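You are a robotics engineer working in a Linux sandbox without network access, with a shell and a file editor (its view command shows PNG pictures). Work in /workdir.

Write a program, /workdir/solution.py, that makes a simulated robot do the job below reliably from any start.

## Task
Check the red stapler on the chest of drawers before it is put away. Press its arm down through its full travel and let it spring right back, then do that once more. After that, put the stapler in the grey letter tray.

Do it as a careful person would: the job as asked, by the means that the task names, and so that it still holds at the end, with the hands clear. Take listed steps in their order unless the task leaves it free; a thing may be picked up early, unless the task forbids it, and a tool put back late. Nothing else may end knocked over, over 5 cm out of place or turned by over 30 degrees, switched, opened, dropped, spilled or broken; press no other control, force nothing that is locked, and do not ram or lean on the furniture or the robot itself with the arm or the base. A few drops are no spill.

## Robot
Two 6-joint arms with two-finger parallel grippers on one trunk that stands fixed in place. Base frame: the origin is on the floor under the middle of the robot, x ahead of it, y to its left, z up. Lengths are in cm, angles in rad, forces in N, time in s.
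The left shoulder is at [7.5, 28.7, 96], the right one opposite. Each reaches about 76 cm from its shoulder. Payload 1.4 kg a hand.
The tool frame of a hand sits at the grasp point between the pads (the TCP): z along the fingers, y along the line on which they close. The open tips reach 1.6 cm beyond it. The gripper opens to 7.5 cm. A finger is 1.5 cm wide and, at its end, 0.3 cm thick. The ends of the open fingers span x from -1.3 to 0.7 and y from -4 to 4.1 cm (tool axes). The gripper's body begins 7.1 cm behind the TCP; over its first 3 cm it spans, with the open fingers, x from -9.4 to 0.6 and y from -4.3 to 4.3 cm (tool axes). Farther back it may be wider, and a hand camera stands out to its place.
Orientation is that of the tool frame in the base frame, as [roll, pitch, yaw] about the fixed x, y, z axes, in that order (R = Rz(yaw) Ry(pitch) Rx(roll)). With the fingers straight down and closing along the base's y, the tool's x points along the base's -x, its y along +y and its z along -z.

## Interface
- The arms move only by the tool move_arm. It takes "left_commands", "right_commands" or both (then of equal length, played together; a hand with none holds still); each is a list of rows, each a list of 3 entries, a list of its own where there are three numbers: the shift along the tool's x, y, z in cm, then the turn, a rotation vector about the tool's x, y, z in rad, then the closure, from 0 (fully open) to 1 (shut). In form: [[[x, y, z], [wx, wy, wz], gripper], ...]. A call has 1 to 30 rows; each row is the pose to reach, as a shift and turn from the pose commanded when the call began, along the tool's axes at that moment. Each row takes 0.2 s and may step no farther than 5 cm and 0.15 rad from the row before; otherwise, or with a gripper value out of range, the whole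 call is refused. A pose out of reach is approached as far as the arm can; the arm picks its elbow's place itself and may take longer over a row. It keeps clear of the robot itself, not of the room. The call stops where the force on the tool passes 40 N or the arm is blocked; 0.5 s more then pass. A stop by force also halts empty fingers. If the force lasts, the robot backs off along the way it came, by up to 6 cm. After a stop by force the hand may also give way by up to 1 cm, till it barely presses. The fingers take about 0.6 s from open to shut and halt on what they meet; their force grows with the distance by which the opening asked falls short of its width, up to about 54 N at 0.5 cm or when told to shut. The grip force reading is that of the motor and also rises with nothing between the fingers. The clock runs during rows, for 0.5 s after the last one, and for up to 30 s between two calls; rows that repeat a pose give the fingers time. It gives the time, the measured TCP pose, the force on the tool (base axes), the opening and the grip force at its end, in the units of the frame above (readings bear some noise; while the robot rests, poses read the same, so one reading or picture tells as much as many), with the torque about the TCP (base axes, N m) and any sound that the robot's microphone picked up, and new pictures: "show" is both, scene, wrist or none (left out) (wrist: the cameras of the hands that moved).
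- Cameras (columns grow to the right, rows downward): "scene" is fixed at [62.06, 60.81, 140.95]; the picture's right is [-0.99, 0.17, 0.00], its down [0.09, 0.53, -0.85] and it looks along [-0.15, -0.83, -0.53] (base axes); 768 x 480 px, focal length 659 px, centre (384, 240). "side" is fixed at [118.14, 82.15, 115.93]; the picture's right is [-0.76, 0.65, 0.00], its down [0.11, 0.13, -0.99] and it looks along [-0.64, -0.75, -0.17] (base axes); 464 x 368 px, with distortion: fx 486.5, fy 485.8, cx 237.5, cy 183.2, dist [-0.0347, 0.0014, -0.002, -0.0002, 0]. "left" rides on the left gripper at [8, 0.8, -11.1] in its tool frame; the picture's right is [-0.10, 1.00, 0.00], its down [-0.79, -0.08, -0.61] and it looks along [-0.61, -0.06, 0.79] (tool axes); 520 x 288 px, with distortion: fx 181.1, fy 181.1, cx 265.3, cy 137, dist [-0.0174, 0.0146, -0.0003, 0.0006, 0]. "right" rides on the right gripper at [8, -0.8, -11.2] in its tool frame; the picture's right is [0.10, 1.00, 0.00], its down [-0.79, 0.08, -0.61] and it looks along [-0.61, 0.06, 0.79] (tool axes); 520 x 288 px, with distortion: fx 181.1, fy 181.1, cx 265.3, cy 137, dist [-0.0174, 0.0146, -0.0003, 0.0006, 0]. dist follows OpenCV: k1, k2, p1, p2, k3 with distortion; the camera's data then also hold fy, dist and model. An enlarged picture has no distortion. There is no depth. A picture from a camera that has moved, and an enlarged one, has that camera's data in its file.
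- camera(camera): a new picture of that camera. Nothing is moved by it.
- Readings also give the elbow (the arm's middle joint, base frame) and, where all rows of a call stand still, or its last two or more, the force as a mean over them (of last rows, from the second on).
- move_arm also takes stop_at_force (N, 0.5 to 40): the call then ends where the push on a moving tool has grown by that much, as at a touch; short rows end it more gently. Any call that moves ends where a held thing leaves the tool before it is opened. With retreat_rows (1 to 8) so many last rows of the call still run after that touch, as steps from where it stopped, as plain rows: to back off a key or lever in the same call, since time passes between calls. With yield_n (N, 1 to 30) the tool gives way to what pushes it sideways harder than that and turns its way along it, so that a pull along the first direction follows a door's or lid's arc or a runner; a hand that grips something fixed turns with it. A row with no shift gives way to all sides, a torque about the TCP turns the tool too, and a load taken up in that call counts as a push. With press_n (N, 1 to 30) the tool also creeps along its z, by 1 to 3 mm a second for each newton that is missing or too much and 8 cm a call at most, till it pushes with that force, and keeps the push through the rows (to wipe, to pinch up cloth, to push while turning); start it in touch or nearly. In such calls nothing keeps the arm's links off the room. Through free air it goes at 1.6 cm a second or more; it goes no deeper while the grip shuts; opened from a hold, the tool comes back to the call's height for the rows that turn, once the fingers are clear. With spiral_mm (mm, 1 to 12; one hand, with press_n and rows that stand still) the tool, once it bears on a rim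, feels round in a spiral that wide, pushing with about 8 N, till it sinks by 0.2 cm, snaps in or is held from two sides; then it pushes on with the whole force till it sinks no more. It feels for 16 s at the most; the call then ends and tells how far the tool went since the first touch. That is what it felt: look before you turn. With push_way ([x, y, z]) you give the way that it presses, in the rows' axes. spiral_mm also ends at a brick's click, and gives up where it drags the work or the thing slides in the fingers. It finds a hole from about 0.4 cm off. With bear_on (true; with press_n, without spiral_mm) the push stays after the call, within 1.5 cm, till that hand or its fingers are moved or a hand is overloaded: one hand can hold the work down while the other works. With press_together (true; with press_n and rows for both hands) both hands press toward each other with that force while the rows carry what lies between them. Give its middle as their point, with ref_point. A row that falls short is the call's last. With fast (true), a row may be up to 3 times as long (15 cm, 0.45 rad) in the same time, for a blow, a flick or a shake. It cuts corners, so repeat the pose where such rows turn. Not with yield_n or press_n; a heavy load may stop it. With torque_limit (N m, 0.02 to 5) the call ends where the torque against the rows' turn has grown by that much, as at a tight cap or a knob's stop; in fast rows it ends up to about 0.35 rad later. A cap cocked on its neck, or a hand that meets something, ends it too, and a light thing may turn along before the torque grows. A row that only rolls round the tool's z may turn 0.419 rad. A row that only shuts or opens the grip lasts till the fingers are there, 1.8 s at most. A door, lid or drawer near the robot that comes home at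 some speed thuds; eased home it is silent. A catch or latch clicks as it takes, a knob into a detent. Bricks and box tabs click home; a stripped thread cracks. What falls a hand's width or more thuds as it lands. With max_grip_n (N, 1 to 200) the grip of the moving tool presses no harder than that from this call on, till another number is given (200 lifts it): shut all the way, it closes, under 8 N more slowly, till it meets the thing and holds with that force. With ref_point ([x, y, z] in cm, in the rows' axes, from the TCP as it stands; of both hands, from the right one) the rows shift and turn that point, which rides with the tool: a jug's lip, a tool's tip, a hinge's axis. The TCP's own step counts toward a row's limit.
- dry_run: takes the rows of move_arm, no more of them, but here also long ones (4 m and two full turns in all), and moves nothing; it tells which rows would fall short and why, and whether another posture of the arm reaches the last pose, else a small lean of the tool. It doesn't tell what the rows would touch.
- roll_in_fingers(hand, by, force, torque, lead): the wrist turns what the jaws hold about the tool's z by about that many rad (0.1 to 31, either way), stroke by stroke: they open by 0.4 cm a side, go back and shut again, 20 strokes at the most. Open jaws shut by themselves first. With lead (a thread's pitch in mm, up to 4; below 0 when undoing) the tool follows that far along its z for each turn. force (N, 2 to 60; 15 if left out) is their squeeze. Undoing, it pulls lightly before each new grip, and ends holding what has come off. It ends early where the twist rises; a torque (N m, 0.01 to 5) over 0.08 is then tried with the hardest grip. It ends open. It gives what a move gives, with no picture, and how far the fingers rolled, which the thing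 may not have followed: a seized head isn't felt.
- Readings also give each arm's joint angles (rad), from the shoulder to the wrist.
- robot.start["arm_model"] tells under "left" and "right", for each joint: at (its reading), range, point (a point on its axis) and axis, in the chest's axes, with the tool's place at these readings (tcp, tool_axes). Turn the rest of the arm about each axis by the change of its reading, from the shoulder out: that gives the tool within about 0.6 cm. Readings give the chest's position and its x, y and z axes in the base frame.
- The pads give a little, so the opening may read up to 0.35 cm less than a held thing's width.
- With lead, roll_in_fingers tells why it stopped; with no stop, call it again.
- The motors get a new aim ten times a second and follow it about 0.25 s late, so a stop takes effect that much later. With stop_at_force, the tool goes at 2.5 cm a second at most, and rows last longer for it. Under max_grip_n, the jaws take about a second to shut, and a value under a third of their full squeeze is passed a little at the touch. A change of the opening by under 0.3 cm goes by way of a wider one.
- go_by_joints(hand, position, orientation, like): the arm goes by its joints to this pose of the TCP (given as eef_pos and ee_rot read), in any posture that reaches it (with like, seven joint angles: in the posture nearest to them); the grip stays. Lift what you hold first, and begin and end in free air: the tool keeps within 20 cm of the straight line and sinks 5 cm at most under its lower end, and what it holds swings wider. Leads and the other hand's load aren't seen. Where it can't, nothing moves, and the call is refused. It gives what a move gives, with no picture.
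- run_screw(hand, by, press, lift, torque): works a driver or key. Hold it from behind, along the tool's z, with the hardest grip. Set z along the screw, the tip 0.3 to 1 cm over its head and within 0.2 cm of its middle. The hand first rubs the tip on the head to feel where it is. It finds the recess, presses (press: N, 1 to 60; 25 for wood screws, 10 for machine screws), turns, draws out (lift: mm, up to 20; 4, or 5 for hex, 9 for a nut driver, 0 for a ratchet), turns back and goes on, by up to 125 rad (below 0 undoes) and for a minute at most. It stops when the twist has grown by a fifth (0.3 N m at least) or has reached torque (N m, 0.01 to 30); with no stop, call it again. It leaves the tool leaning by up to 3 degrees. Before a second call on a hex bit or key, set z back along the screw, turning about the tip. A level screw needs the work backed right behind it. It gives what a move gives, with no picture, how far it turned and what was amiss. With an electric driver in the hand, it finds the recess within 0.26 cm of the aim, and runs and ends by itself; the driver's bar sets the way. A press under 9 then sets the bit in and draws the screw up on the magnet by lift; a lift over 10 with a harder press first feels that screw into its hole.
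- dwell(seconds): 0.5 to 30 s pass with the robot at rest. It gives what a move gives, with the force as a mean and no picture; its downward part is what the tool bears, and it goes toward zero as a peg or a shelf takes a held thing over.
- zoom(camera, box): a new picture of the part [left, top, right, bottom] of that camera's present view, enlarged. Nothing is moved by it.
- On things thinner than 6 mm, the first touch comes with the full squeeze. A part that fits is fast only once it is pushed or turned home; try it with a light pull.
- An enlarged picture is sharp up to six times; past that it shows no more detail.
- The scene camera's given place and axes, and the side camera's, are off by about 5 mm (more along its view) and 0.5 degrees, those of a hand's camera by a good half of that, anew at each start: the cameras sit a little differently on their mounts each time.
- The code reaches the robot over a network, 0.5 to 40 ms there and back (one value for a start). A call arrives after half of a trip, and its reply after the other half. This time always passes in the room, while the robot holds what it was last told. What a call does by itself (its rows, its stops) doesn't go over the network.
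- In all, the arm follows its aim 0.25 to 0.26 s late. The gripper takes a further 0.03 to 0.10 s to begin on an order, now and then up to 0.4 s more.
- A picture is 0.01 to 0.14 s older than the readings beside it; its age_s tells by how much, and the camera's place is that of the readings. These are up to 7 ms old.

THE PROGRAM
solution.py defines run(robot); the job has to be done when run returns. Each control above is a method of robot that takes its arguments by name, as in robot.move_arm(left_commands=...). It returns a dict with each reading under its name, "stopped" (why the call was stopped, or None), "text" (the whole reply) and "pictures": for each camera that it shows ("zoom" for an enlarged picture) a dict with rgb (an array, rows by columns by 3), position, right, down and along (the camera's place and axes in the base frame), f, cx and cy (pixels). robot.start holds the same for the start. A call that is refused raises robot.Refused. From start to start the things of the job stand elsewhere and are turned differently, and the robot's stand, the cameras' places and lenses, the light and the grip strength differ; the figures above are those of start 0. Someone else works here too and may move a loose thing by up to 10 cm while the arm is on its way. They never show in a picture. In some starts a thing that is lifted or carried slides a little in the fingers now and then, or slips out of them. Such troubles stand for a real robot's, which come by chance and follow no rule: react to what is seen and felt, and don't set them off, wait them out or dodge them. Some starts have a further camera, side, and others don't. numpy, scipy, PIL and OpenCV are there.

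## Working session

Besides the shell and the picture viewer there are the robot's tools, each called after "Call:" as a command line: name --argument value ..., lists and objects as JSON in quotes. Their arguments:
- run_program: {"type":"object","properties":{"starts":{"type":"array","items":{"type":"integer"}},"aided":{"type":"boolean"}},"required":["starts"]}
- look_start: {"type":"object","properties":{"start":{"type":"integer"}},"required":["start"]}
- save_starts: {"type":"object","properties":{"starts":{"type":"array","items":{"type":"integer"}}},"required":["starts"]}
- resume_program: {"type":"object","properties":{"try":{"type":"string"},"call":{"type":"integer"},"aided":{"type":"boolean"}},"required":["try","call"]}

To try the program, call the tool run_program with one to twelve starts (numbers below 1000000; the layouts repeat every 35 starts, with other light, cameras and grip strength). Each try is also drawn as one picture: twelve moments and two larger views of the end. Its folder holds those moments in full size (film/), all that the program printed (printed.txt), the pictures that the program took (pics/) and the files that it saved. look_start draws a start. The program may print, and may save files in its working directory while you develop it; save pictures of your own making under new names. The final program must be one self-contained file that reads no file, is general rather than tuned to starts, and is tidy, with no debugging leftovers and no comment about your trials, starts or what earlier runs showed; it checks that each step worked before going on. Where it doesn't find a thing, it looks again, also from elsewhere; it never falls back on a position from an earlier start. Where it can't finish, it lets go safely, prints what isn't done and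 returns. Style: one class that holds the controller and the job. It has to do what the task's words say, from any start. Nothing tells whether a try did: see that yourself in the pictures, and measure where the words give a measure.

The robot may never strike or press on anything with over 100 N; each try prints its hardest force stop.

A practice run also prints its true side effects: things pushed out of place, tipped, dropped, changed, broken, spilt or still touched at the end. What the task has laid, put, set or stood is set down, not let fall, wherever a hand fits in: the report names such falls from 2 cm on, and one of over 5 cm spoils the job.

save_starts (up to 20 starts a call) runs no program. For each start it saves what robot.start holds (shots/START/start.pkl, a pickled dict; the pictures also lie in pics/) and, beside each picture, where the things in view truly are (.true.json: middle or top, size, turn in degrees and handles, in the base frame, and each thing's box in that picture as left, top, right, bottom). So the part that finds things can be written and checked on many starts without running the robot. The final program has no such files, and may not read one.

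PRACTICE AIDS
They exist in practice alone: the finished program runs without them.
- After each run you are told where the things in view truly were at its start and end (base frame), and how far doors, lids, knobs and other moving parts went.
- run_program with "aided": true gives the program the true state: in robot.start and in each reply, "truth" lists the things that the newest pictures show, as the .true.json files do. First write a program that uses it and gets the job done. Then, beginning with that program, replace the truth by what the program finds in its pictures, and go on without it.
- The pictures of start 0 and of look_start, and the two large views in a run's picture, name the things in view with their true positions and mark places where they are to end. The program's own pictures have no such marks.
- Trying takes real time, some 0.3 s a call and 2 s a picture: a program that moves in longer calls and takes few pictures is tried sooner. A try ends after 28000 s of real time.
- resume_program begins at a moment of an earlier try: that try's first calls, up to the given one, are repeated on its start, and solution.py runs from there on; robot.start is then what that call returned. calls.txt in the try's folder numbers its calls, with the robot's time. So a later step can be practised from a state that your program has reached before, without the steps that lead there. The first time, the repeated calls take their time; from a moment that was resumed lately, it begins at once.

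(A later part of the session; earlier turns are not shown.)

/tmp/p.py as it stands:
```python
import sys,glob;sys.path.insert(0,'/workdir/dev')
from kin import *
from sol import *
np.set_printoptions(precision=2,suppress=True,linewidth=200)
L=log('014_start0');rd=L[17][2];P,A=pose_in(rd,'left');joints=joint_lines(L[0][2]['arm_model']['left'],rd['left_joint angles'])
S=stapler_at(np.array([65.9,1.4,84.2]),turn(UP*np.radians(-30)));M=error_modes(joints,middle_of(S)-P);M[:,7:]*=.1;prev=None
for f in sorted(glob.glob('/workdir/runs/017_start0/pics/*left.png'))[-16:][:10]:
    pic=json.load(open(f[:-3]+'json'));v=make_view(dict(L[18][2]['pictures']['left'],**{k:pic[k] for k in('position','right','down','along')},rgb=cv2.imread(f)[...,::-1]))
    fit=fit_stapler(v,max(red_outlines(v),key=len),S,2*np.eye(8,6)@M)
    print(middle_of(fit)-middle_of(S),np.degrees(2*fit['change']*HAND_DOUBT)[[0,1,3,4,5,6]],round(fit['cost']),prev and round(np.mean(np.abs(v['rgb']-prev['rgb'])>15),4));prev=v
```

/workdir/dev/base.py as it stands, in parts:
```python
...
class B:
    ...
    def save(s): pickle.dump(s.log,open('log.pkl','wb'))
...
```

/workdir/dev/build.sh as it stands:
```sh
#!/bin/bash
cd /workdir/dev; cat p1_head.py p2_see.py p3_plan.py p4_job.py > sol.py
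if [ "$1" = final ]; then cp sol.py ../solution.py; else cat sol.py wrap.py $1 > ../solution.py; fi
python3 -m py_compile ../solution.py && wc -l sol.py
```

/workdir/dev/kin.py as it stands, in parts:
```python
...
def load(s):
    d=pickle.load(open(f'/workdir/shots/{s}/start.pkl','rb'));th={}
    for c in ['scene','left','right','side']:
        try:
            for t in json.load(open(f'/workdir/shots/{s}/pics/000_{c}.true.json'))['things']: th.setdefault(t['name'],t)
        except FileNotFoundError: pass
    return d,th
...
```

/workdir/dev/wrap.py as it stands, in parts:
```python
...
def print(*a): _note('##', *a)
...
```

```bash
cd /workdir/runs; cat > /workdir/dev/tslip.py <<'E'
import glob,re,sys,numpy as np
rows=[]
for d in sorted(glob.glob('/workdir/runs/0*_start*')):
    n=int(d.split('/')[-1][:3])
    if n<int(sys.argv[1]): continue
    try: L=open(d+'/trace.txt').read().split('\n')
    except: continue
    style=None;k=0;cur=None
    for l in L:
        m=re.match(r'\s+> choose \[(.*)\]',l)
        if m: style=m.group(1).split()
        if '> grip True' in l:
            k+=1; cur=[d.split('/')[-1],k,style,None,'']; rows.append(cur)
        if 'set_opening<grip' in l: w=re.search(r' w (\S+)',l).group(1)
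        if '> grip True' in l: cur[3]=w
        if 'left the tool' in l and cur: cur[4]+=' SLIP '+l.split()[2]+' '+re.search(r'row \d+',l).group(0)+' '+' '.join(re.findall(r' t\d+ ',l))
print(len(rows),'lifts', sum(bool(r[4]) for r in rows),'slips')
for r in rows:
    if r[4] or r[1]>1 or (len(r[2])>5 and abs(float(r[2][5]))>0.1): print(*r)
E
python3 /workdir/dev/tslip.py 15
```

```text
152 lifts 18 slips
019_start17 1 ['0.', '3.14', '0.79', '3.3', '6.4'] 3.49  SLIP lift_clear<carry row 10  t0 
019_start17 2 ['0.', '3.04', '0.84', '3.3', '6.4'] 3.5 
020_start25 1 ['0.', '3.14', '0.73', '3.3', '6.4'] 3.46  SLIP lift_clear<carry row 9  t0 
020_start25 2 ['0.', '3.14', '0.73', '3.3', '6.4'] 3.46 
021_start0 2 ['4.5', '-0.1', '0.89', '3.66', '5.5'] 3.2 
021_start1 2 ['0.', '3.14', '0.42', '4.1', '5.5'] 3.5 
021_start10 2 ['0.', '3.04', '0.84', '3.3', '6.4'] 3.51 
021_start11 2 ['1.5', '0.', '0.89', '3.42', '7.5'] 3.51 
021_start2 2 ['0.', '3.14', '0.79', '3.3', '7.5'] 3.49 
021_start3 1 ['0.', '0.1', '0.84', '3.3', '7.5'] 3.55  SLIP lift_clear<carry row 10  t0 
021_start3 2 ['-1.5', '0.', '0.89', '3.18', '6.4'] 3.5 
021_start7 1 ['-1.5', '0.', '0.84', '3.18', '7.5'] 3.51  SLIP lift_clear<carry row 10  t0 
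021_start7 2 ['-1.5', '0.1', '0.84', '3.18', '7.5'] 3.54 
021_start7 3 ['1.5', '0.31', '0.84', '3.42', '7.5'] 3.51 
023_start16 2 ['-1.5', '0.', '0.68', '3.18', '7.5'] 3.46  SLIP lift_clear<carry row 10  t0 
023_start16 3 ['3.', '3.14', '0.63', '3.54', '6.4'] 3.4 
023_start22 2 ['-1.5', '0.', '0.68', '3.18', '7.5'] 3.45  SLIP lift_clear<carry row 10  t0 
023_start22 3 ['-4.5', '0.', '0.68', '2.94', '7.5'] 3.43 
023_start3 1 ['0.', '0.1', '0.84', '3.3', '7.5'] 3.55  SLIP lift_clear<carry row 10  t0 
023_start3 2 ['-1.5', '0.', '0.89', '3.18', '5.5'] 3.5 
023_start3 3 ['-4.5', '0.', '0.47', '2.25', '5.5'] 5.15  SLIP comes_free row 11  t92 
023_start3 4 ['-3.', '0.1', '0.42', '2.42', '7.5'] 5.35  SLIP lift_clear<carry row 11  t91 
023_start6 2 ['4.5', '3.14', '0.63', '4.68', '7.5'] 3.48 
023_start8 2 ['1.5', '3.14', '0.68', '3.42', '6.4'] 3.45 
024_start35 2 ['0.', '0.', '0.68', '3.3', '7.5'] 3.53 
024_start36 2 ['0.', '3.14', '0.52', '3.3', '6.4'] 3.49 
024_start40 2 ['0.', '0.', '0.84', '3.3', '7.5'] 3.46 
024_start43 2 ['1.5', '3.14', '0.73', '3.42', '7.5'] 3.51 
024_start46 1 ['1.5', '-0.31', '0.94', '4.29', '7.5'] 3.53  SLIP _tip row 1  t0 
024_start46 2 ['0.', '-0.1', '0.89', '3.3', '6.4'] 3.56  SLIP lift_clear<carry row 10  t0 
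024_start46 3 ['-3.', '0.', '0.89', '3.38', '7.5'] 3.47  SLIP lift_clear<carry row 8  t0 
024_start46 4 ['-1.5', '0.', '0.89', '3.18', '7.5'] 3.5 
026_start35 2 ['1.5', '-0.1', '0.73', '2.76', '7.5'] 4.73 
026_start36 2 ['3.', '3.14', '0.73', '3.54', '5.5'] 3.49 
026_start40 2 ['0.', '0.', '0.84', '3.3', '6.4'] 3.49 
027_start11 1 ['1.5', '-0.31', '0.89', '3.86', '0.', '0.17'] 3.59 
027_start14 1 ['-4.5', '0.', '0.63', '2.94', '1.2', '0.17'] 3.46 
027_start15 1 ['1.5', '3.14', '0.52', '4.29', '-0.8', '-0.17'] 3.58 
027_start2 1 ['0.', '3.04', '0.73', '3.7', '-0.8', '-0.17'] 3.55 
027_start22 1 ['-3.', '0.', '0.89', '3.71', '0.4', '0.35'] 3.6 
027_start4 1 ['-3.', '0.', '0.89', '3.71', '0.4', '0.35'] 3.59 
027_start6 1 ['-1.5', '3.14', '0.89', '3.9', '-0.8', '-0.17'] 3.58 
028_start140 1 ['0.', '0.', '0.84', '3.3', '0.', '0.17'] 3.53 
028_start142 1 ['1.5', '3.04', '0.58', '4.29', '-0.8', '-0.17'] 3.62 
028_start144 1 ['-1.5', '0.', '0.89', '3.54', '0.8', '0.17'] 3.5 
028_start146 1 ['4.5', '3.04', '0.94', '4.68', '-0.8', '-0.17'] 3.46 
028_start149 1 ['-1.5', '0.', '0.52', '3.18', '0.4', '0.17'] 3.54 
028_start151 1 ['1.5', '-0.31', '0.94', '4.29', '0.', '0.17'] 3.6 
039_start144 1 ['-1.5', '0.', '0.89', '3.54', '0.8', '0.17'] 3.5 
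039_start29 2 ['1.5', '3.14', '0.68', '3.42', '-0.', '-0.'] 3.51 
039_start319 1 ['-3.', '-0.1', '0.89', '3.71', '0.8', '0.17'] 3.57 
039_start326 1 ['1.5', '-0.31', '0.89', '3.86', '0.', '0.17'] 3.6 
039_start354 1 ['-3.', '-0.1', '0.89', '3.71', '0.8', '0.17'] 3.55 
040_start301 1 ['0.', '0.', '0.79', '3.3', '0.', '0.'] 3.5  SLIP lift_clear<carry row 10  t0 
040_start301 2 ['0.', '0.', '0.84', '3.3', '0.', '0.'] 3.53 
040_start302 1 ['-3.', '0.', '0.84', '3.38', '0.4', '0.35'] 3.56 
040_start337 1 ['-3.', '0.', '0.89', '3.71', '0.4', '0.35'] 3.58 
041_start312 1 ['4.5', '3.46', '0.89', '3.66', '-0.', '-0.'] 3.53  SLIP lift_clear<carry row 11  t0 
041_start312 2 ['3.', '3.14', '0.79', '3.54', '-0.4', '-0.'] 3.53 
041_start314 2 ['-1.5', '0.', '0.84', '3.18', '0.4', '0.'] 3.5 
041_start317 1 ['-1.5', '3.04', '0.79', '3.9', '-0.8', '-0.17'] 3.52 
042_start302 1 ['-3.', '0.', '0.84', '3.38', '0.4', '0.35'] 3.52  SLIP lift_clear<carry row 10  t0 
042_start302 2 ['-1.5', '0.', '0.84', '3.54', '0.4', '0.35'] 3.56  SLIP lift_clear<carry row 10  t91 
042_start321 1 ['-1.5', '3.04', '0.89', '3.9', '-0.4', '-0.17'] 3.55 
042_start324 1 ['-1.5', '0.', '0.58', '3.18', '0.4', '0.17'] 3.53 
042_start325 1 ['3.', '3.14', '0.89', '3.54', '-0.', '-0.'] 3.49  SLIP lift_clear<carry row 10  t0 
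042_start325 2 ['1.5', '3.14', '0.84', '3.42', '-0.4', '-0.'] 3.5 
042_start330 1 ['0.', '3.14', '0.89', '3.3', '-0.', '-0.'] 3.51  SLIP move_over<carry row 14  t0 
042_start330 2 ['0.', '3.14', '0.89', '4.1', '-0.8', '-0.17'] 3.6 
```

```bash
cd /workdir/runs; cat >> /workdir/dev/tslip.py <<'E'
print()
nat=[r for r in rows if int(r[0][:3]) not in (24,26) and float(r[3])<4]
for lo,hi in ((0,.55),(.55,.7),(.7,.8),(.8,.86),(.86,2)):
    s=[r for r in nat if lo<=float(r[2][2])<hi]
    print(lo,hi,len(s),sum(bool(r[4]) for r in s))
E
python3 /workdir/dev/tslip.py 15 | tail -6; grep -c . 042_start302/calls.txt; sed -n 105,116p 042_start302/calls.txt | cut -c1-250; python3 - <<'E'
import pickle
L=pickle.load(open('/workdir/runs/042_start302/log.pkl','rb'))
for i in (102,107,113,156,161,167):
    r=L[i][2]; print(i,L[i][0],len(L[i][1].get('left_commands',[])),r['left_grip_width'],r['left_gripper_force'],[l for l in r['text'].split('\n') if not l.startswith(('left_','right_','chest'))])
E
```

```text
0 0.55 5 0
0.55 0.7 27 2
0.7 0.8 25 3
0.8 0.86 32 5
0.86 2 41 3
462
105 131.3 s dwell
106 131.4 s camera
107 133.8 s move_arm
108 134.8 s dwell
109 134.9 s camera
110 135.9 s dwell
111 135.9 s camera
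112 136.1 s camera
113 138.5 s move_arm
114 139.5 s dwell
115 139.6 s camera
116 140.6 s dwell
102 move_arm 4 3.52 49.5 ['time: 129.3', "left joints allow a turn about the tool's z of: [2.269, -1.745]"]
107 move_arm 9 3.52 48.5 ['time: 133.8', "left joints allow a turn about the tool's z of: [2.269, -1.745]"]
113 move_arm 10 0.0 35.6 ['time: 138.5', "left joints allow a turn about the tool's z of: [2.269, -1.745]", 'stopped in row 10 (left hand): the held thing left the tool; the commanded pose is now the measured one']
156 move_arm 4 3.56 49.0 ['time: 190.7', "left joints allow a turn about the tool's z of: [2.269, -1.745]"]
161 move_arm 9 3.56 49.8 ['time: 195.3', "left joints allow a turn about the tool's z of: [2.269, -1.745]"]
167 move_arm 10 0.0 36.4 ['time: 200.0', "left joints allow a turn about the tool's z of: [2.269, -1.745]", 'stopped in row 10 (left hand): the held thing left the tool; the commanded pose is now the measured one']
```

```bash
cd /workdir/dev; ./build.sh final; grep -c truth ../solution.py; grep -nE "open\(|pickle|imwrite" ../solution.py
```

```text
1116 sol.py
0
```

Call:
run_program --starts '[1000,1001,1002,1003,1004,1005,1006,1007,1008,1009,1010,1011]'

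```text
start 1000: the program ran to its end; ended at 103 s after 110 calls; force stops 0; side effects: none; picture: runs/043_start1000/film.png
truly, at the start (base frame, cm): stapler arm middle [65.1, 16.7, 84.1], turned to -0.0 degrees (shut 0.0, open 9.0); stapler middle [65.0, 16.8, 81.6], turned -31.0 degrees; tray top [55.7, -7.5, 80.4], turned 132.0 degrees; letter tray middle [55.7, -7.5, 83.2], turned 132.0 degrees
truly, at the end (base frame, cm): stapler arm middle [58.3, -2.6, 84.5], turned to -0.0 degrees (shut 0.0, open 9.0); stapler middle [58.1, -2.5, 82.0], turned -31.0 degrees; tray top [55.9, -7.6, 80.4], turned 132.0 degrees; letter tray middle [55.9, -7.6, 83.2], turned 132.0 degrees; cream paper creaser middle [69.2, 23.5, 80.3], turned 138.0 degrees
truly, parts that move: stapler arm turns from 0 (shut) to 9 (open) degrees: -0 at the start, -0 to 9 on the way, -0 at the end; top chest drawer slides from 0 (shut) to 343 (open) mm: 0 at the start, 0 to 0 on the way, 0 at the end; dial turns from 0 (shut) to 355 (open) degrees: 0 at the start, 0 to 0 on the way, 0 at the end; second chest drawer slides from 0 (shut) to 343 (open) mm: 0 at the start, 0 to 0 on the way, 0 at the end
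Done: the stapler was pressed twice and lies in the letter tray.

start 1001: the program ran to its end; ended at 152 s after 139 calls; force stops 0; side effects: none; picture: runs/043_start1001/film.png
truly, at the start (base frame, cm): stapler arm middle [62.1, 10.4, 84.1], turned to -0.0 degrees (shut 0.0, open 9.0); stapler middle [62.2, 10.3, 81.6], turned 119.0 degrees; tray top [50.0, -9.4, 80.4], turned -135.0 degrees; letter tray middle [50.0, -9.4, 83.2], turned -135.0 degrees
truly, at the end (base frame, cm): stapler arm middle [53.3, -11.7, 84.5], turned to -0.0 degrees (shut 0.0, open 9.0); stapler middle [53.4, -11.8, 82.0], turned 138.0 degrees; tray top [50.0, -9.4, 80.4], turned -135.0 degrees; letter tray middle [50.0, -9.4, 83.2], turned -135.0 degrees
truly, parts that move: stapler arm turns from 0 (shut) to 9 (open) degrees: -0 at the start, -0 to 9 on the way, -0 at the end; top chest drawer slides from 0 (shut) to 343 (open) mm: 0 at the start, 0 to 0 on the way, 0 at the end; dial turns from 0 (shut) to 355 (open) degrees: 0 at the start, 0 to 0 on the way, 0 at the end; second chest drawer slides from 0 (shut) to 343 (open) mm: 0 at the start, 0 to 0 on the way, 0 at the end
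Done: the stapler was pressed twice and lies in the letter tray.

start 1002: the program ran to its end; ended at 128 s after 117 calls; force stops 0; side effects: none; picture: runs/043_start1002/film.png
truly, at the start (base frame, cm): stapler arm middle [69.1, 1.8, 84.1], turned to -0.0 degrees (shut 0.0, open 9.0); stapler middle [69.2, 1.8, 81.6], turned 158.0 degrees; tray top [57.8, -15.4, 80.4], turned -135.0 degrees; letter tray middle [57.8, -15.4, 83.2], turned -135.0 degrees
truly, at the end (base frame, cm): stapler arm middle [56.6, -7.4, 84.5], turned to -0.0 degrees (shut 0.0, open 9.0); stapler middle [56.7, -7.4, 82.0], turned 139.0 degrees; tray top [57.9, -15.5, 80.4], turned -135.0 degrees; letter tray middle [57.9, -15.5, 83.2], turned -135.0 degrees
truly, parts that move: stapler arm turns from 0 (shut) to 9 (open) degrees: -0 at the start, -0 to 9 on the way, -0 at the end; top chest drawer slides from 0 (shut) to 343 (open) mm: 0 at the start, 0 to 0 on the way, 0 at the end; dial turns from 0 (shut) to 355 (open) degrees: 0 at the start, 0 to 0 on the way, 0 at the end; second chest drawer slides from 0 (shut) to 343 (open) mm: 0 at the start, 0 to 0 on the way, 0 at the end
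Done: the stapler was pressed twice and lies in the letter tray.

start 1003: the program ran to its end; ended at 117 s after 110 calls; force stops 0; side effects: none; picture: runs/043_start1003/film.png
truly, at the start (base frame, cm): stapler arm middle [62.2, 5.4, 84.1], turned to -0.0 degrees (shut 0.0, open 9.0); stapler middle [62.2, 5.2, 81.6], turned 116.0 degrees; tray top [50.8, -15.2, 80.4], turned 55.0 degrees; letter tray middle [50.8, -15.2, 83.2], turned 55.0 degrees
truly, at the end (base frame, cm): stapler arm middle [51.9, -14.8, 84.5], turned to -0.0 degrees (shut 0.0, open 9.0); stapler middle [52.0, -14.9, 82.0], turned 128.0 degrees; tray top [50.8, -15.2, 80.4], turned 55.0 degrees; letter tray middle [50.8, -15.2, 83.2], turned 55.0 degrees
truly, parts that move: stapler arm turns from 0 (shut) to 9 (open) degrees: -0 at the start, -0 to 9 on the way, -0 at the end; top chest drawer slides from 0 (shut) to 343 (open) mm: 0 at the start, 0 to 0 on the way, 0 at the end; dial turns from 0 (shut) to 355 (open) degrees: 0 at the start, 0 to 0 on the way, 0 at the end; second chest drawer slides from 0 (shut) to 343 (open) mm: 0 at the start, 0 to 0 on the way, 0 at the end
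Done: the stapler was pressed twice and lies in the letter tray.

start 1004: the program ran to its end; ended at 138 s after 130 calls; force stops 0; side effects: none; picture: runs/043_start1004/film.png
truly, at the start (base frame, cm): stapler arm middle [65.0, 7.2, 84.1], turned to -0.0 degrees (shut 0.0, open 9.0); stapler middle [65.1, 7.1, 81.6], turned 142.0 degrees; tray top [55.6, -14.8, 80.4], turned -126.0 degrees; letter tray middle [55.6, -14.8, 83.2], turned -126.0 degrees
truly, at the end (base frame, cm): stapler arm middle [52.7, -13.3, 84.5], turned to -0.0 degrees (shut 0.0, open 9.0); stapler middle [52.7, -13.5, 82.0], turned 110.0 degrees; tray top [55.6, -14.9, 80.4], turned -126.0 degrees; letter tray middle [55.6, -14.9, 83.2], turned -126.0 degrees; cream paper creaser middle [70.9, 9.6, 80.3], turned 138.0 degrees
truly, parts that move: stapler arm turns from 0 (shut) to 9 (open) degrees: -0 at the start, -0 to 9 on the way, -0 at the end; top chest drawer slides from 0 (shut) to 343 (open) mm: 0 at the start, 0 to 0 on the way, 0 at the end; dial turns from 0 (shut) to 355 (open) degrees: 0 at the start, 0 to 0 on the way, 0 at the end; second chest drawer slides from 0 (shut) to 343 (open) mm: 0 at the start, 0 to 0 on the way, 0 at the end
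Done: the stapler was pressed twice and lies in the letter tray.

start 1005: the program ran to its end; ended at 114 s after 108 calls; force stops 0; side effects: none; picture: runs/043_start1005/film.png
truly, at the start (base frame, cm): stapler arm middle [57.6, 13.7, 84.1], turned to -0.0 degrees (shut 0.0, open 9.0); stapler middle [57.6, 13.9, 81.6], turned -62.0 degrees; tray top [49.6, -11.3, 80.4], turned -154.0 degrees; letter tray middle [49.6, -11.3, 83.2], turned -154.0 degrees
truly, at the end (base frame, cm): stapler arm middle [51.0, -13.3, 84.5], turned to -0.0 degrees (shut 0.0, open 9.0); stapler middle [50.9, -13.3, 82.0], turned -36.0 degrees; tray top [49.9, -11.5, 80.4], turned -154.0 degrees; letter tray middle [49.9, -11.5, 83.2], turned -154.0 degrees
truly, parts that move: stapler arm turns from 0 (shut) to 9 (open) degrees: -0 at the start, -0 to 9 on the way, -0 at the end; top chest drawer slides from 0 (shut) to 343 (open) mm: 0 at the start, 0 to 0 on the way, 0 at the end; dial turns from 0 (shut) to 355 (open) degrees: 0 at the start, 0 to 0 on the way, 0 at the end; second chest drawer slides from 0 (shut) to 343 (open) mm: 0 at the start, 0 to 0 on the way, 0 at the end
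Done: the stapler was pressed twice and lies in the letter tray.

start 1006: the program ran to its end; ended at 155 s after 149 calls; force stops 0; side effects: none; picture: runs/043_start1006/film.png
truly, at the start (base frame, cm): stapler arm middle [62.2, 8.2, 84.1], turned to -0.0 degrees (shut 0.0, open 9.0); stapler middle [62.1, 8.3, 81.6], turned -62.0 degrees; tray top [58.0, -20.2, 80.4], turned 31.0 degrees; letter tray middle [58.0, -20.2, 83.2], turned 31.0 degrees
truly, at the end (base frame, cm): stapler arm middle [52.7, -16.4, 84.5], turned to -0.0 degrees (shut 0.0, open 9.0); stapler middle [52.6, -16.2, 82.0], turned -65.0 degrees; tray top [58.0, -20.3, 80.4], turned 31.0 degrees; letter tray middle [58.0, -20.3, 83.2], turned 31.0 degrees
truly, parts that move: stapler arm turns from 0 (shut) to 9 (open) degrees: -0 at the start, -0 to 9 on the way, -0 at the end; top chest drawer slides from 0 (shut) to 343 (open) mm: 0 at the start, 0 to 0 on the way, 0 at the end; dial turns from 0 (shut) to 355 (open) degrees: 0 at the start, 0 to 0 on the way, 0 at the end; second chest drawer slides from 0 (shut) to 343 (open) mm: 0 at the start, 0 to 0 on the way, 0 at the end
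Done: the stapler was pressed twice and lies in the letter tray.

start 1007: the program ran to its end; ended at 143 s after 145 calls; force stops 0; side effects: none; picture: runs/043_start1007/film.png
truly, at the start (base frame, cm): stapler arm middle [59.3, 12.4, 84.1], turned to -0.0 degrees (shut 0.0, open 9.0); stapler middle [59.2, 12.5, 81.6], turned -48.0 degrees; tray top [54.4, -12.0, 80.4], turned -135.0 degrees; letter tray middle [54.4, -12.0, 83.2], turned -135.0 degrees
truly, at the end (base frame, cm): stapler arm middle [56.3, -13.2, 84.5], turned to -0.0 degrees (shut 0.0, open 9.0); stapler middle [56.2, -13.1, 82.0], turned -41.0 degrees; tray top [54.5, -12.1, 80.4], turned -135.0 degrees; letter tray middle [54.5, -12.1, 83.2], turned -135.0 degrees
truly, parts that move: stapler arm turns from 0 (shut) to 9 (open) degrees: -0 at the start, -0 to 9 on the way, -0 at the end; top chest drawer slides from 0 (shut) to 343 (open) mm: 0 at the start, 0 to 0 on the way, 0 at the end; dial turns from 0 (shut) to 355 (open) degrees: 0 at the start, 0 to 0 on the way, 0 at the end; second chest drawer slides from 0 (shut) to 343 (open) mm: 0 at the start, 0 to 0 on the way, 0 at the end
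Done: the stapler was pressed twice and lies in the letter tray.

start 1008: the program ran to its end; ended at 111 s after 114 calls; force stops 0; side effects: none; picture: runs/043_start1008/film.png
truly, at the start (base frame, cm): stapler arm middle [55.2, 10.8, 84.1], turned to -0.0 degrees (shut 0.0, open 9.0); stapler middle [55.1, 10.7, 81.6], turned 37.0 degrees; tray top [54.9, -16.4, 80.4], turned -46.0 degrees; letter tray middle [54.9, -16.4, 83.2], turned -46.0 degrees; cream paper creaser middle [67.6, 13.4, 80.3], turned 138.0 degrees
truly, at the end (base frame, cm): stapler arm middle [52.8, -15.6, 84.5], turned to -0.0 degrees (shut 0.0, open 9.0); stapler middle [52.7, -15.5, 82.0], turned -45.0 degrees; tray top [55.0, -16.5, 80.4], turned -46.0 degrees; letter tray middle [55.0, -16.5, 83.2], turned -46.0 degrees; cream paper creaser middle [67.6, 13.4, 80.3], turned 138.0 degrees
truly, parts that move: stapler arm turns from 0 (shut) to 9 (open) degrees: -0 at the start, -0 to 9 on the way, -0 at the end; top chest drawer slides from 0 (shut) to 343 (open) mm: 0 at the start, 0 to 0 on the way, 0 at the end; dial turns from 0 (shut) to 355 (open) degrees: 0 at the start, 0 to 0 on the way, 0 at the end; second chest drawer slides from 0 (shut) to 343 (open) mm: 0 at the start, 0 to 0 on the way, 0 at the end
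Done: the stapler was pressed twice and lies in the letter tray.

start 1009: the program ran to its end; ended at 126 s after 131 calls; force stops 0; side effects: none; picture: runs/043_start1009/film.png
truly, at the start (base frame, cm): stapler arm middle [59.2, 10.3, 84.1], turned to -0.0 degrees (shut 0.0, open 9.0); stapler middle [59.0, 10.4, 81.6], turned -32.0 degrees; tray top [55.3, -17.1, 80.4], turned 45.0 degrees; letter tray middle [55.3, -17.1, 83.2], turned 45.0 degrees; cream paper creaser middle [66.2, 19.4, 80.3], turned 138.0 degrees
truly, at the end (base frame, cm): stapler arm middle [50.0, -14.7, 84.5], turned to -0.0 degrees (shut 0.0, open 9.0); stapler middle [49.9, -14.6, 82.0], turned -45.0 degrees; tray top [55.4, -17.2, 80.4], turned 45.0 degrees; letter tray middle [55.4, -17.2, 83.2], turned 45.0 degrees; cream paper creaser middle [66.2, 19.4, 80.3], turned 138.0 degrees
truly, parts that move: stapler arm turns from 0 (shut) to 9 (open) degrees: -0 at the start, -0 to 9 on the way, -0 at the end; top chest drawer slides from 0 (shut) to 343 (open) mm: 0 at the start, 0 to 0 on the way, 0 at the end; dial turns from 0 (shut) to 355 (open) degrees: 0 at the start, 0 to 0 on the way, 0 at the end; second chest drawer slides from 0 (shut) to 343 (open) mm: 0 at the start, 0 to 0 on the way, 0 at the end
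Done: the stapler was pressed twice and lies in the letter tray.

start 1010: the program ran to its end; ended at 224 s after 210 calls; force stops 0; side effects: none; picture: runs/043_start1010/film.png
truly, at the start (base frame, cm): stapler arm middle [70.4, 8.1, 84.1], turned to -0.0 degrees (shut 0.0, open 9.0); stapler middle [70.3, 8.1, 81.6], turned -2.0 degrees; tray top [65.0, -13.0, 80.4], turned 108.0 degrees; rubber stamp middle [63.3, 42.0, 83.9], turned -90.0 degrees; sponge middle [61.0, 62.0, 81.6]; letter tray middle [65.0, -13.0, 83.2], turned 108.0 degrees
truly, at the end (base frame, cm): stapler arm middle [56.1, -14.1, 84.5], turned to -0.0 degrees (shut 0.0, open 9.0); stapler middle [56.0, -14.0, 82.0], turned -64.0 degrees; tray top [65.1, -13.1, 80.4], turned 108.0 degrees; rubber stamp middle [63.3, 42.0, 83.9], turned -90.0 degrees; sponge middle [61.0, 62.0, 81.6]
truly, parts that move: stapler arm turns from 0 (shut) to 9 (open) degrees: -0 at the start, -0 to 9 on the way, -0 at the end; top chest drawer slides from 0 (shut) to 343 (open) mm: 0 at the start, 0 to 0 on the way, 0 at the end; dial turns from 0 (shut) to 355 (open) degrees: 0 at the start, 0 to 0 on the way, 0 at the end; second chest drawer slides from 0 (shut) to 343 (open) mm: 0 at the start, 0 to 0 on the way, 0 at the end
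Done: the stapler was pressed twice and lies in the letter tray.

start 1011: the program ran to its end; ended at 106 s after 105 calls; force stops 0; side effects: none; picture: runs/043_start1011/film.png
truly, at the start (base frame, cm): stapler arm middle [59.5, 4.6, 84.1], turned to -0.0 degrees (shut 0.0, open 9.0); stapler middle [59.5, 4.7, 81.6], turned -56.0 degrees; tray top [56.0, -17.5, 80.4], turned -135.0 degrees; letter tray middle [56.0, -17.5, 83.2], turned -135.0 degrees
truly, at the end (base frame, cm): stapler arm middle [49.4, -14.6, 84.5], turned to -0.0 degrees (shut 0.0, open 9.0); stapler middle [49.3, -14.5, 82.0], turned -44.0 degrees; tray top [56.1, -17.7, 80.4], turned -135.0 degrees; letter tray middle [56.1, -17.7, 83.2], turned -135.0 degrees
truly, parts that move: stapler arm turns from 0 (shut) to 9 (open) degrees: -0 at the start, -0 to 9 on the way, -0 at the end; top chest drawer slides from 0 (shut) to 343 (open) mm: 0 at the start, 0 to 0 on the way, 0 at the end; dial turns from 0 (shut) to 355 (open) degrees: 0 at the start, 0 to 0 on the way, 0 at the end; second chest drawer slides from 0 (shut) to 343 (open) mm: 0 at the start, 0 to 0 on the way, 0 at the end
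Done: the stapler was pressed twice and lies in the letter tray.
```

View /workdir/runs/043_start1010/film.png

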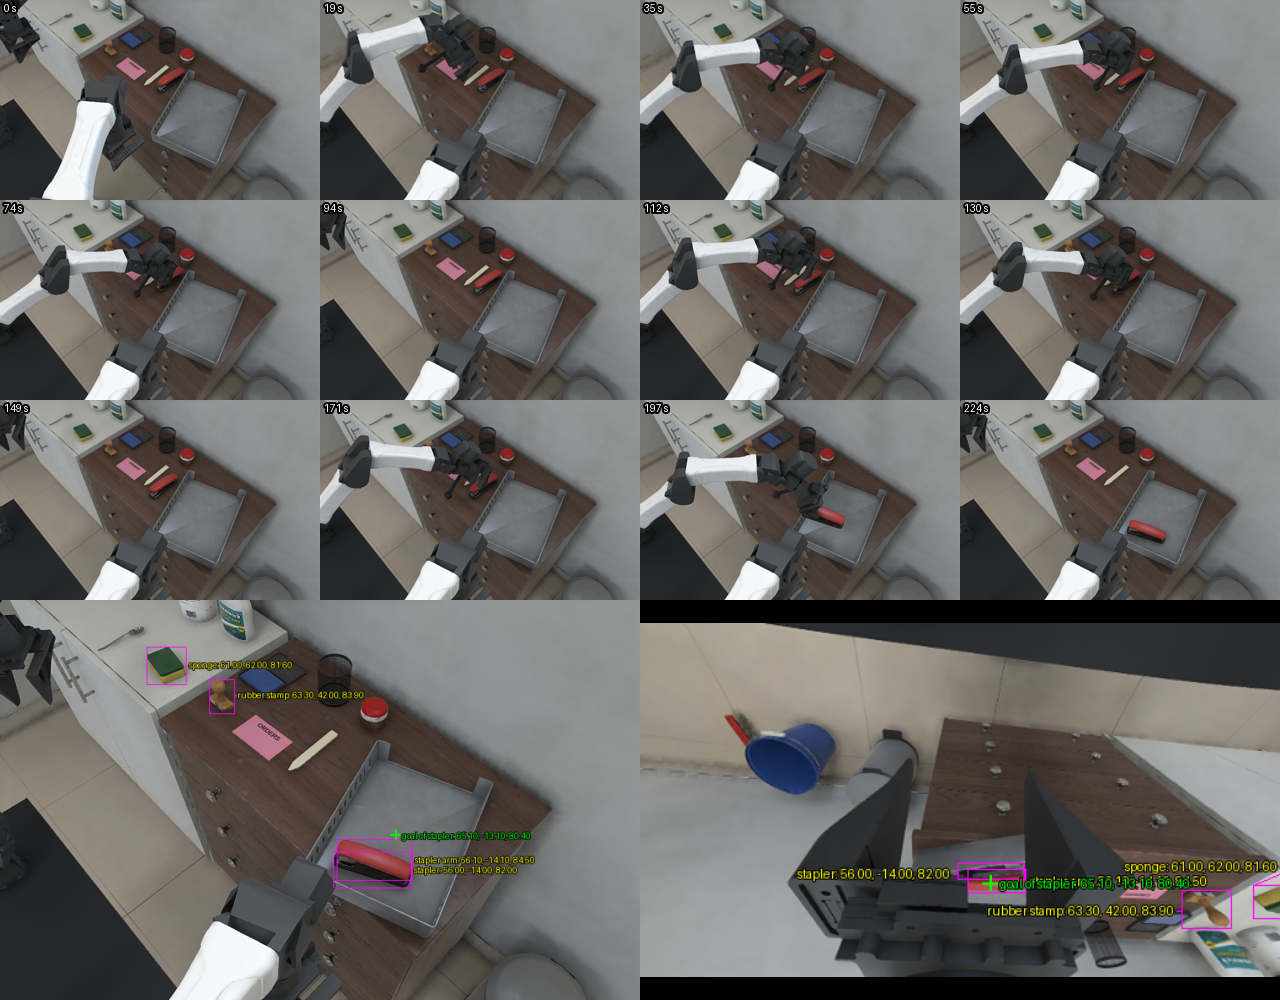

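```bash
cd /workdir/runs; ls 043_start1010 043_start1010/pics | head -120 | tr '\n' ' '; echo; cat 043_start1010/pics/$(ls 043_start1010/pics | grep json | sed -n 8p) | head -50; cat ../dev/strokes.sh
```

```text
043_start1010: calls.txt film film.png pics printed.txt solution.py  043_start1010/pics: 000_left.json 000_left.png 000_right.json 000_right.png 000_scene.json 000_scene.png 000_side.json 000_side.png 001_scene.json 001_scene.png 002_zoom.json 002_zoom.png 003_side.json 003_side.png 004_zoom.json 004_zoom.png 005_scene.json 005_scene.png 006_side.json 006_side.png 011_zoom.json 011_zoom.png 013_left.json 013_left.png 016_left.json 016_left.png 020_left.json 020_left.png 023_left.json 023_left.png 024_scene.json 024_scene.png 027_left.json 027_left.png 029_left.json 029_left.png 030_scene.json 030_scene.png 036_left.json 036_left.png 038_left.json 038_left.png 041_left.json 041_left.png 044_left.json 044_left.png 050_left.json 050_left.png 052_left.json 052_left.png 057_left.json 057_left.png 059_left.json 059_left.png 060_scene.json 060_scene.png 064_left.json 064_left.png 066_left.json 066_left.png 067_scene.json 067_scene.png 071_left.json 071_left.png 074_left.json 074_left.png 077_left.json 077_left.png 079_left.json 079_left.png 083_left.json 083_left.png 085_left.json 085_left.png 086_scene.json 086_scene.png 089_left.json 089_left.png 091_left.json 091_left.png 099_scene.json 099_scene.png 100_zoom.json 100_zoom.png 101_side.json 101_side.png 102_zoom.json 102_zoom.png 103_scene.json 103_scene.png 107_zoom.json 107_zoom.png 109_left.json 109_left.png 111_left.json 111_left.png 116_left.json 116_left.png 118_left.json 118_left.png 119_scene.json 119_scene.png 122_left.json 122_left.png 124_left.json 124_left.png 125_scene.json 125_scene.png 129_left.json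 129_left.png 131_left.json 
{"position": [31.78, 95.83, 115.11], "right": [-0.9529, -0.3034, 0.0], "down": [-0.0508, 0.1597, -0.9859], "along": [0.2991, -0.9394, -0.1676], "f": 1918.4, "cx": 441.7, "cy": -90.2, "age_s": 0.021}#!/bin/bash
cd /workdir/runs
for d in $1*; do echo -n "$d: "; grep -E "^[0-9]+ [0-9.]+ stroke " $d/trace.txt | sed -E 's/.* E([-0-9.]+) Fz.* a([-0-9.None]+)(.*)/\1:\2 \3/; s/!! stopped.*thud.*/TS/; s/!!.*(thud).*/T/; s/!! stopped.*/S/; s/!!.*//' | sed 's/^0.0:.*/|/' | tr -d ' ' | tr '\n' ' ' | cut -c1-170; done
```

```bash
cd /workdir/dev; ./strokes.sh 040; ./strokes.sh 041; ./strokes.sh 042; diff <(head -1116 ../runs/042_start302/solution.py) ../solution.py && echo same-code
```

```text
040_start148: 4.8:9.0T 5.0:9.0 | 4.8:9.0T 5.0:9.0 | 
040_start300: 4.8:9.0T 5.0:9.0 | 4.8:9.0T 5.0:9.0 | 
040_start301: 4.8:8.7T 5.0:9.0 | 4.8:8.2 5.0:9.0T 5.6:9.0 | 
040_start302: 4.8:9.0T 5.0:9.0 | 4.8:9.0T 5.0:9.0 | 
040_start303: 4.8:9.0T 5.0:9.0 | 4.8:7.8 5.0:9.0T 5.6:9.0 | 
040_start304: 4.8:8.7T 5.0:9.0 | 4.8:7.9T 5.0:9.0 | 
040_start305: 4.8:-0.0 5.0:-0.0 5.6:-0.0 | 4.8:9.0T 5.0:9.0 | 4.8:9.0T 5.0:9.0 | 
040_start337: 4.8:9.0T 5.0:9.0 | 4.8:8.9T 5.0:9.0 | 
040_start363: 4.8:9.0T 5.0:9.0 | 4.8:9.0T 5.0:9.0 | 
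040_start48: 4.8:9.0T 5.0:9.0 | 4.8:9.0T 5.0:9.0 | 
041_start306: 4.8:9.0T 5.0:9.0 | 4.8:9.0T 5.0:9.0 | 
041_start307: 4.8:9.0T 5.0:9.0 | 4.8:9.0T 5.0:9.0 | 
041_start308: 4.8:8.3 5.0:8.7T 5.6:9.0 | 4.8:7.9 5.0:9.0T 5.6:9.0 | 
041_start309: 4.8:9.0T 5.0:9.0 | 4.8:9.0T 5.0:9.0 | 
041_start310: 4.8:4.3 5.0:4.6 5.6:5.0 6.4:5.6 | 4.8:9.0T 5.0:9.0 | 4.8:9.0T 5.0:9.0 | 
041_start311: 4.8:8.8T 5.0:9.0 | 4.8:9.0T 5.0:9.0 | 
041_start312: 4.8:9.0T 5.0:9.0 | 4.8:9.0T 5.0:9.0 | 
041_start313: 4.8:9.0T 5.0:9.0 | 4.8:9.0T 5.0:9.0 | 
041_start314: 4.8:8.3 5.0:9.0T 5.6:9.0 | 4.8:8.0 5.0:8.7T 5.6:9.0 | 
041_start316: 4.8:9.0T 5.0:9.0 | 4.8:9.0T 5.0:9.0 | 
041_start317: 4.8:9.0T 5.0:9.0 | 4.8:9.0T 5.0:9.0 | 
041_start318: 4.8:8.3T 5.0:8.6 | 4.8:8.9T 5.0:9.0 | 
042_start302: 4.8:9.0T 5.0:9.0 | 4.8:9.0T 5.0:9.0 | 
042_start310: 4.8:9.0T 5.0:9.0 | 4.8:9.0T 5.0:9.0 | 
042_start320: 4.8:7.9 5.0:9.0T 5.6:9.0 | 4.8:8.5T 5.0:9.0 | 
042_start321: 4.8:9.0T 5.0:9.0 | 4.8:9.0T 5.0:9.0 | 
042_start322: 4.8:8.7T 5.0:9.0 | 4.8:8.1 5.0:9.0T 5.6:9.0 | 
042_start323: 4.8:9.0T 5.0:9.0 | 4.8:9.0T 5.0:9.0 | 
042_start324: 4.8:7.7 5.0:9.0T 5.6:9.0 | 4.8:8.4 5.0:9.0T 5.6:9.0 | 
042_start325: 4.8:9.0T 5.0:9.0 | 4.8:9.0T 5.0:9.0 | 
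042_start327: 4.8:9.0T 5.0:9.0 | 4.8:9.0T 5.0:9.0 | 
042_start328: 4.8:9.0T 5.0:9.0 | 4.8:9.0T 5.0:9.0 | 
042_start329: 4.8:8.7T 5.0:9.0 | 4.8:8.6T 5.0:9.0 | 
042_start330: 4.8:-0.0 5.0:-0.0 | 4.8:9.0T 5.0:9.0 | 4.8:9.0T 5.0:9.0 | 
same-code
```

```bash
cd /workdir/runs; awk '{printf "%s:%s:%s ", $1,$2,substr($4,1,4)}' 043_start1010/calls.txt | sed 's/[0-9]*:[0-9.]*:dwel //g' | fold -w 220
```

```text
1:0.0:came 2:0.8:zoom 3:1.6:came 4:2.6:zoom 5:2.9:came 6:3.0:came 7:7.1:move 8:13.7:move 9:16.8:move 10:16.8:zoom 12:17.9:came 14:19.0:came 15:21.6:move 16:22.8:move 18:23.8:came 20:24.8:came 21:24.9:came 22:26.5:move 24
:27.5:came 26:28.5:came 27:28.7:came 28:31.4:move 29:32.6:move 30:34.9:move 32:35.9:came 34:36.9:came 35:38.6:move 37:39.6:came 39:40.6:came 40:43.5:move 41:44.6:move 42:47.1:move 44:48.1:came 46:49.1:came 47:51.7:move 4
8:52.8:move 50:53.8:came 52:54.9:came 53:55.0:came 54:56.6:move 55:57.7:move 57:58.7:came 59:59.7:came 60:59.8:came 61:61.8:move 62:63.7:move 64:64.7:came 66:65.8:came 67:67.3:move 69:68.3:came 71:69.3:came 72:71.9:move 
74:72.9:came 76:73.9:came 77:74.1:came 78:76.5:move 80:77.5:came 82:78.5:came 83:80.9:move 84:82.0:move 85:83.8:move 86:84.5:go_b 87:90.8:move 88:90.9:came 89:91.6:zoom 90:92.5:came 91:93.5:zoom 92:93.8:came 93:100.0:mov
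e 94:102.7:move 95:102.7:zoom 97:103.8:came 99:104.8:came 100:108.4:move 101:109.5:move 103:110.5:came 105:111.5:came 106:111.7:came 107:113.2:move 109:114.2:came 111:115.3:came 112:115.4:came 113:117.3:move 114:119.3:mo
ve 116:120.3:came 118:121.3:came 119:123.0:move 121:124.0:came 123:125.1:came 124:127.6:move 126:128.6:came 128:129.7:came 129:129.9:came 130:132.6:move 132:133.6:came 134:134.6:came 135:136.6:move 136:137.7:move 137:139
.2:move 138:139.9:go_b 139:146.5:move 140:146.5:came 141:147.2:zoom 142:148.2:came 143:149.1:zoom 144:149.4:came 145:155.6:move 146:157.9:move 147:157.9:zoom 149:159.0:came 151:160.0:came 152:163.6:move 153:164.7:move 15
5:165.7:came 157:166.8:came 158:166.9:came 159:168.5:move 161:169.5:came 163:170.5:came 164:170.7:came 165:172.6:move 166:174.5:move 168:175.6:came 170:176.6:came 171:178.3:move 173:179.3:came 175:180.3:came 176:182.9:mo
ve 178:183.9:came 180:184.9:came 181:185.2:came 182:187.7:move 184:188.7:came 186:189.8:came 187:194.8:move 189:195.8:came 191:196.8:came 192:196.9:came 193:200.1:move 195:201.1:came 197:202.1:came 198:202.3:came 199:204
.8:move 200:205.9:move 201:207.5:move 202:210.4:move 203:213.1:move 205:214.1:came 207:215.1:came 208:215.2:came 209:217.0:move 210:223.5:move 
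```

```bash
cd /workdir/runs; ls 043_start1010/pics | grep left.png | tr '\n' ' '; python3 - <<'E'
from PIL import Image, ImageDraw
import glob
fs=sorted(glob.glob('/workdir/runs/043_start1010/pics/*_left.png'))
print(len(fs))
sel=[f for f in fs if 66<=int(f.split('/')[-1][:3])<=95 or 129<=int(f.split('/')[-1][:3])<=150][1::2]
W=Image.new('RGB',(520*3,288*4))
for i,f in enumerate(sel[:12]):
    im=Image.open(f).convert('RGB'); ImageDraw.Draw(im).text((4,4),f.split('/')[-1],fill='yellow'); W.paste(im,(520*(i%3),288*(i//3)))
W.save('/workdir/dev/slip1010.png')
E
```

```text
000_left.png 013_left.png 016_left.png 020_left.png 023_left.png 027_left.png 029_left.png 036_left.png 038_left.png 041_left.png 044_left.png 050_left.png 052_left.png 057_left.png 059_left.png 064_left.png 066_left.png 071_left.png 074_left.png 077_left.png 079_left.png 083_left.png 085_left.png 089_left.png 091_left.png 109_left.png 111_left.png 116_left.png 118_left.png 122_left.png 124_left.png 129_left.png 131_left.png 135_left.png 137_left.png 140_left.png 143_left.png 147_left.png 149_left.png 167_left.png 169_left.png 173_left.png 176_left.png 180_left.png 182_left.png 187_left.png 189_left.png 192_left.png 195_left.png 198_left.png 200_left.png 204_left.png 206_left.png 210_left.png 212_left.png 216_left.png 218_left.png 227_left.png 229_left.png 59
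```

View /workdir/dev/slip1010.png

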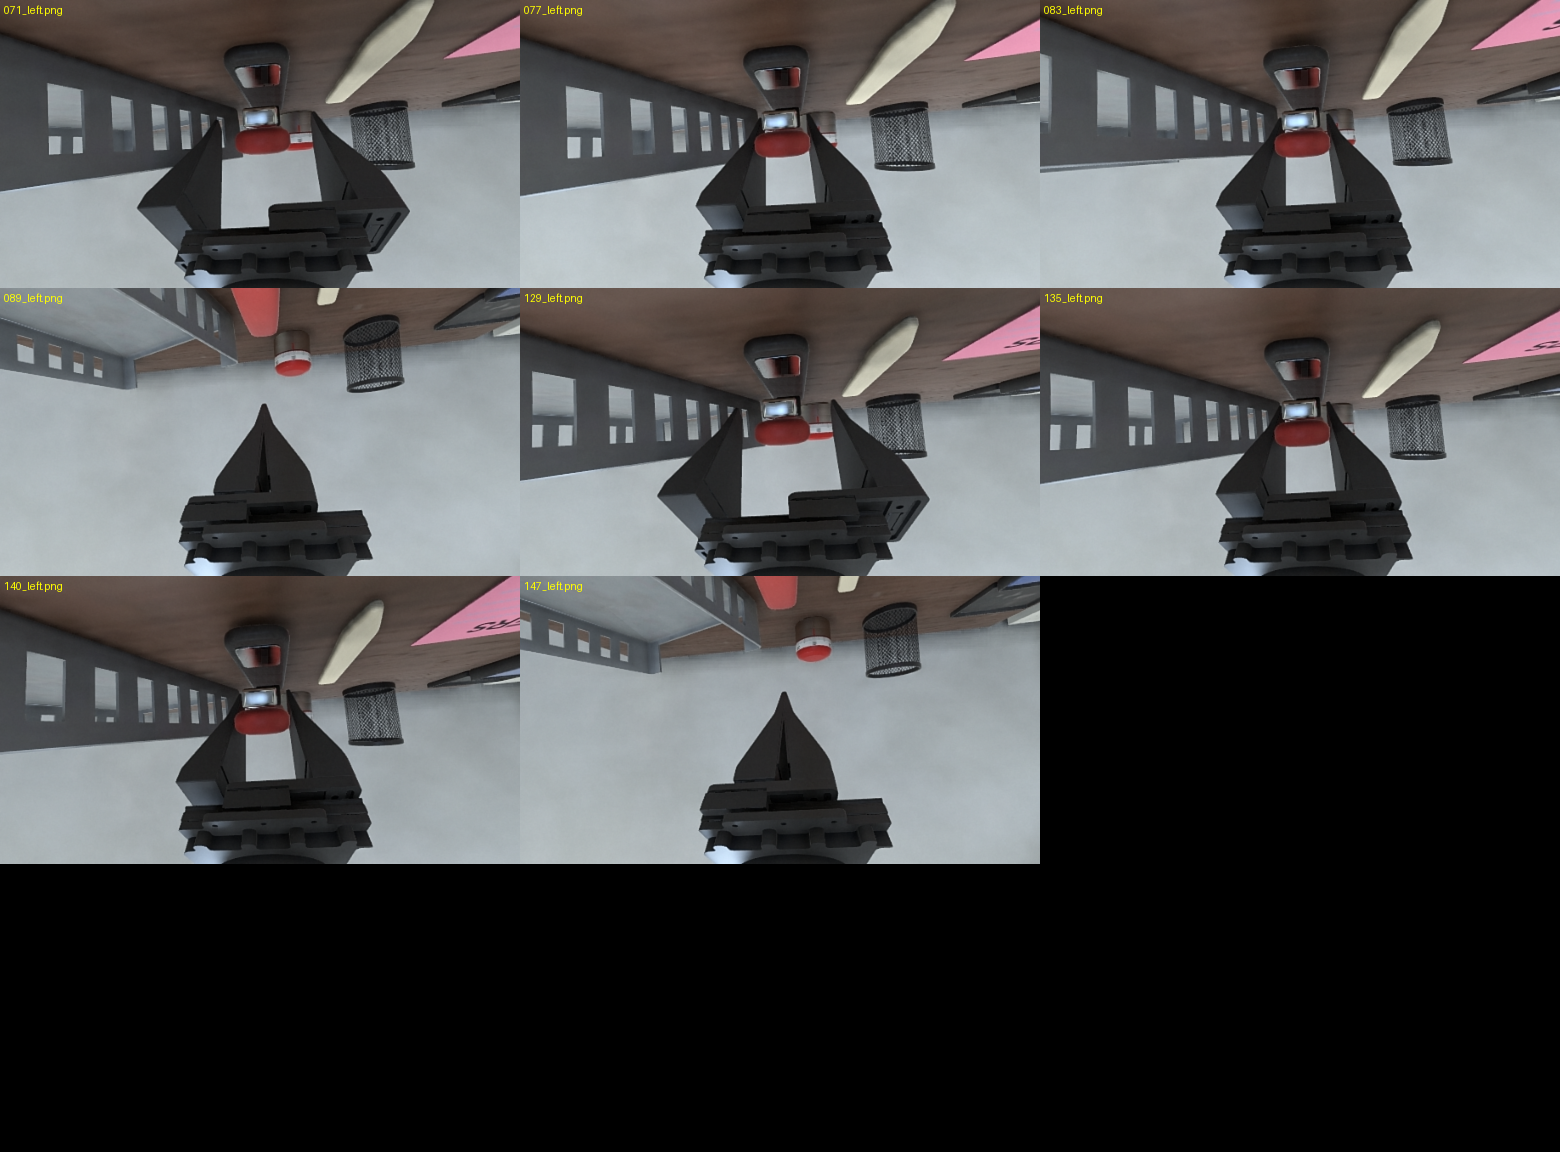

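```bash
cd /workdir/runs; for d in 043_*; do echo $d gbj $(grep -c go_by $d/calls.txt) zoom $(grep -c zoom $d/calls.txt) $(grep -E "zoom|go_by" $d/calls.txt | awk '{printf "%s%s ", substr($4,1,1),$1}'); done; cd ../dev; cp ../solution.py final_v5.py; for p in p1_head p2_see p3_plan p4_job; do cp $p.py ${p%%_*}_v5.py; done; ./build.sh
```

```text
043_start1000 gbj 0 zoom 3 z2 z4 z10
043_start1001 gbj 0 zoom 6 z2 z4 z10 z69 z71 z75
043_start1002 gbj 0 zoom 3 z2 z4 z10
043_start1003 gbj 0 zoom 4 z2 z4 z10 z11
043_start1004 gbj 0 zoom 6 z2 z4 z10 z59 z61 z65
043_start1005 gbj 0 zoom 3 z2 z4 z10
043_start1006 gbj 0 zoom 11 z2 z4 z10 z29 z30 z32 z33 z41 z43 z47 z48
043_start1007 gbj 0 zoom 10 z2 z4 z10 z30 z31 z33 z34 z42 z44 z48
043_start1008 gbj 0 zoom 3 z2 z4 z10
043_start1009 gbj 0 zoom 6 z2 z4 z10 z30 z32 z36
043_start1010 gbj 2 zoom 9 z2 z4 z10 g86 z89 z91 z95 g138 z141 z143 z147
043_start1011 gbj 0 zoom 3 z2 z4 z10
1116 sol.py
```

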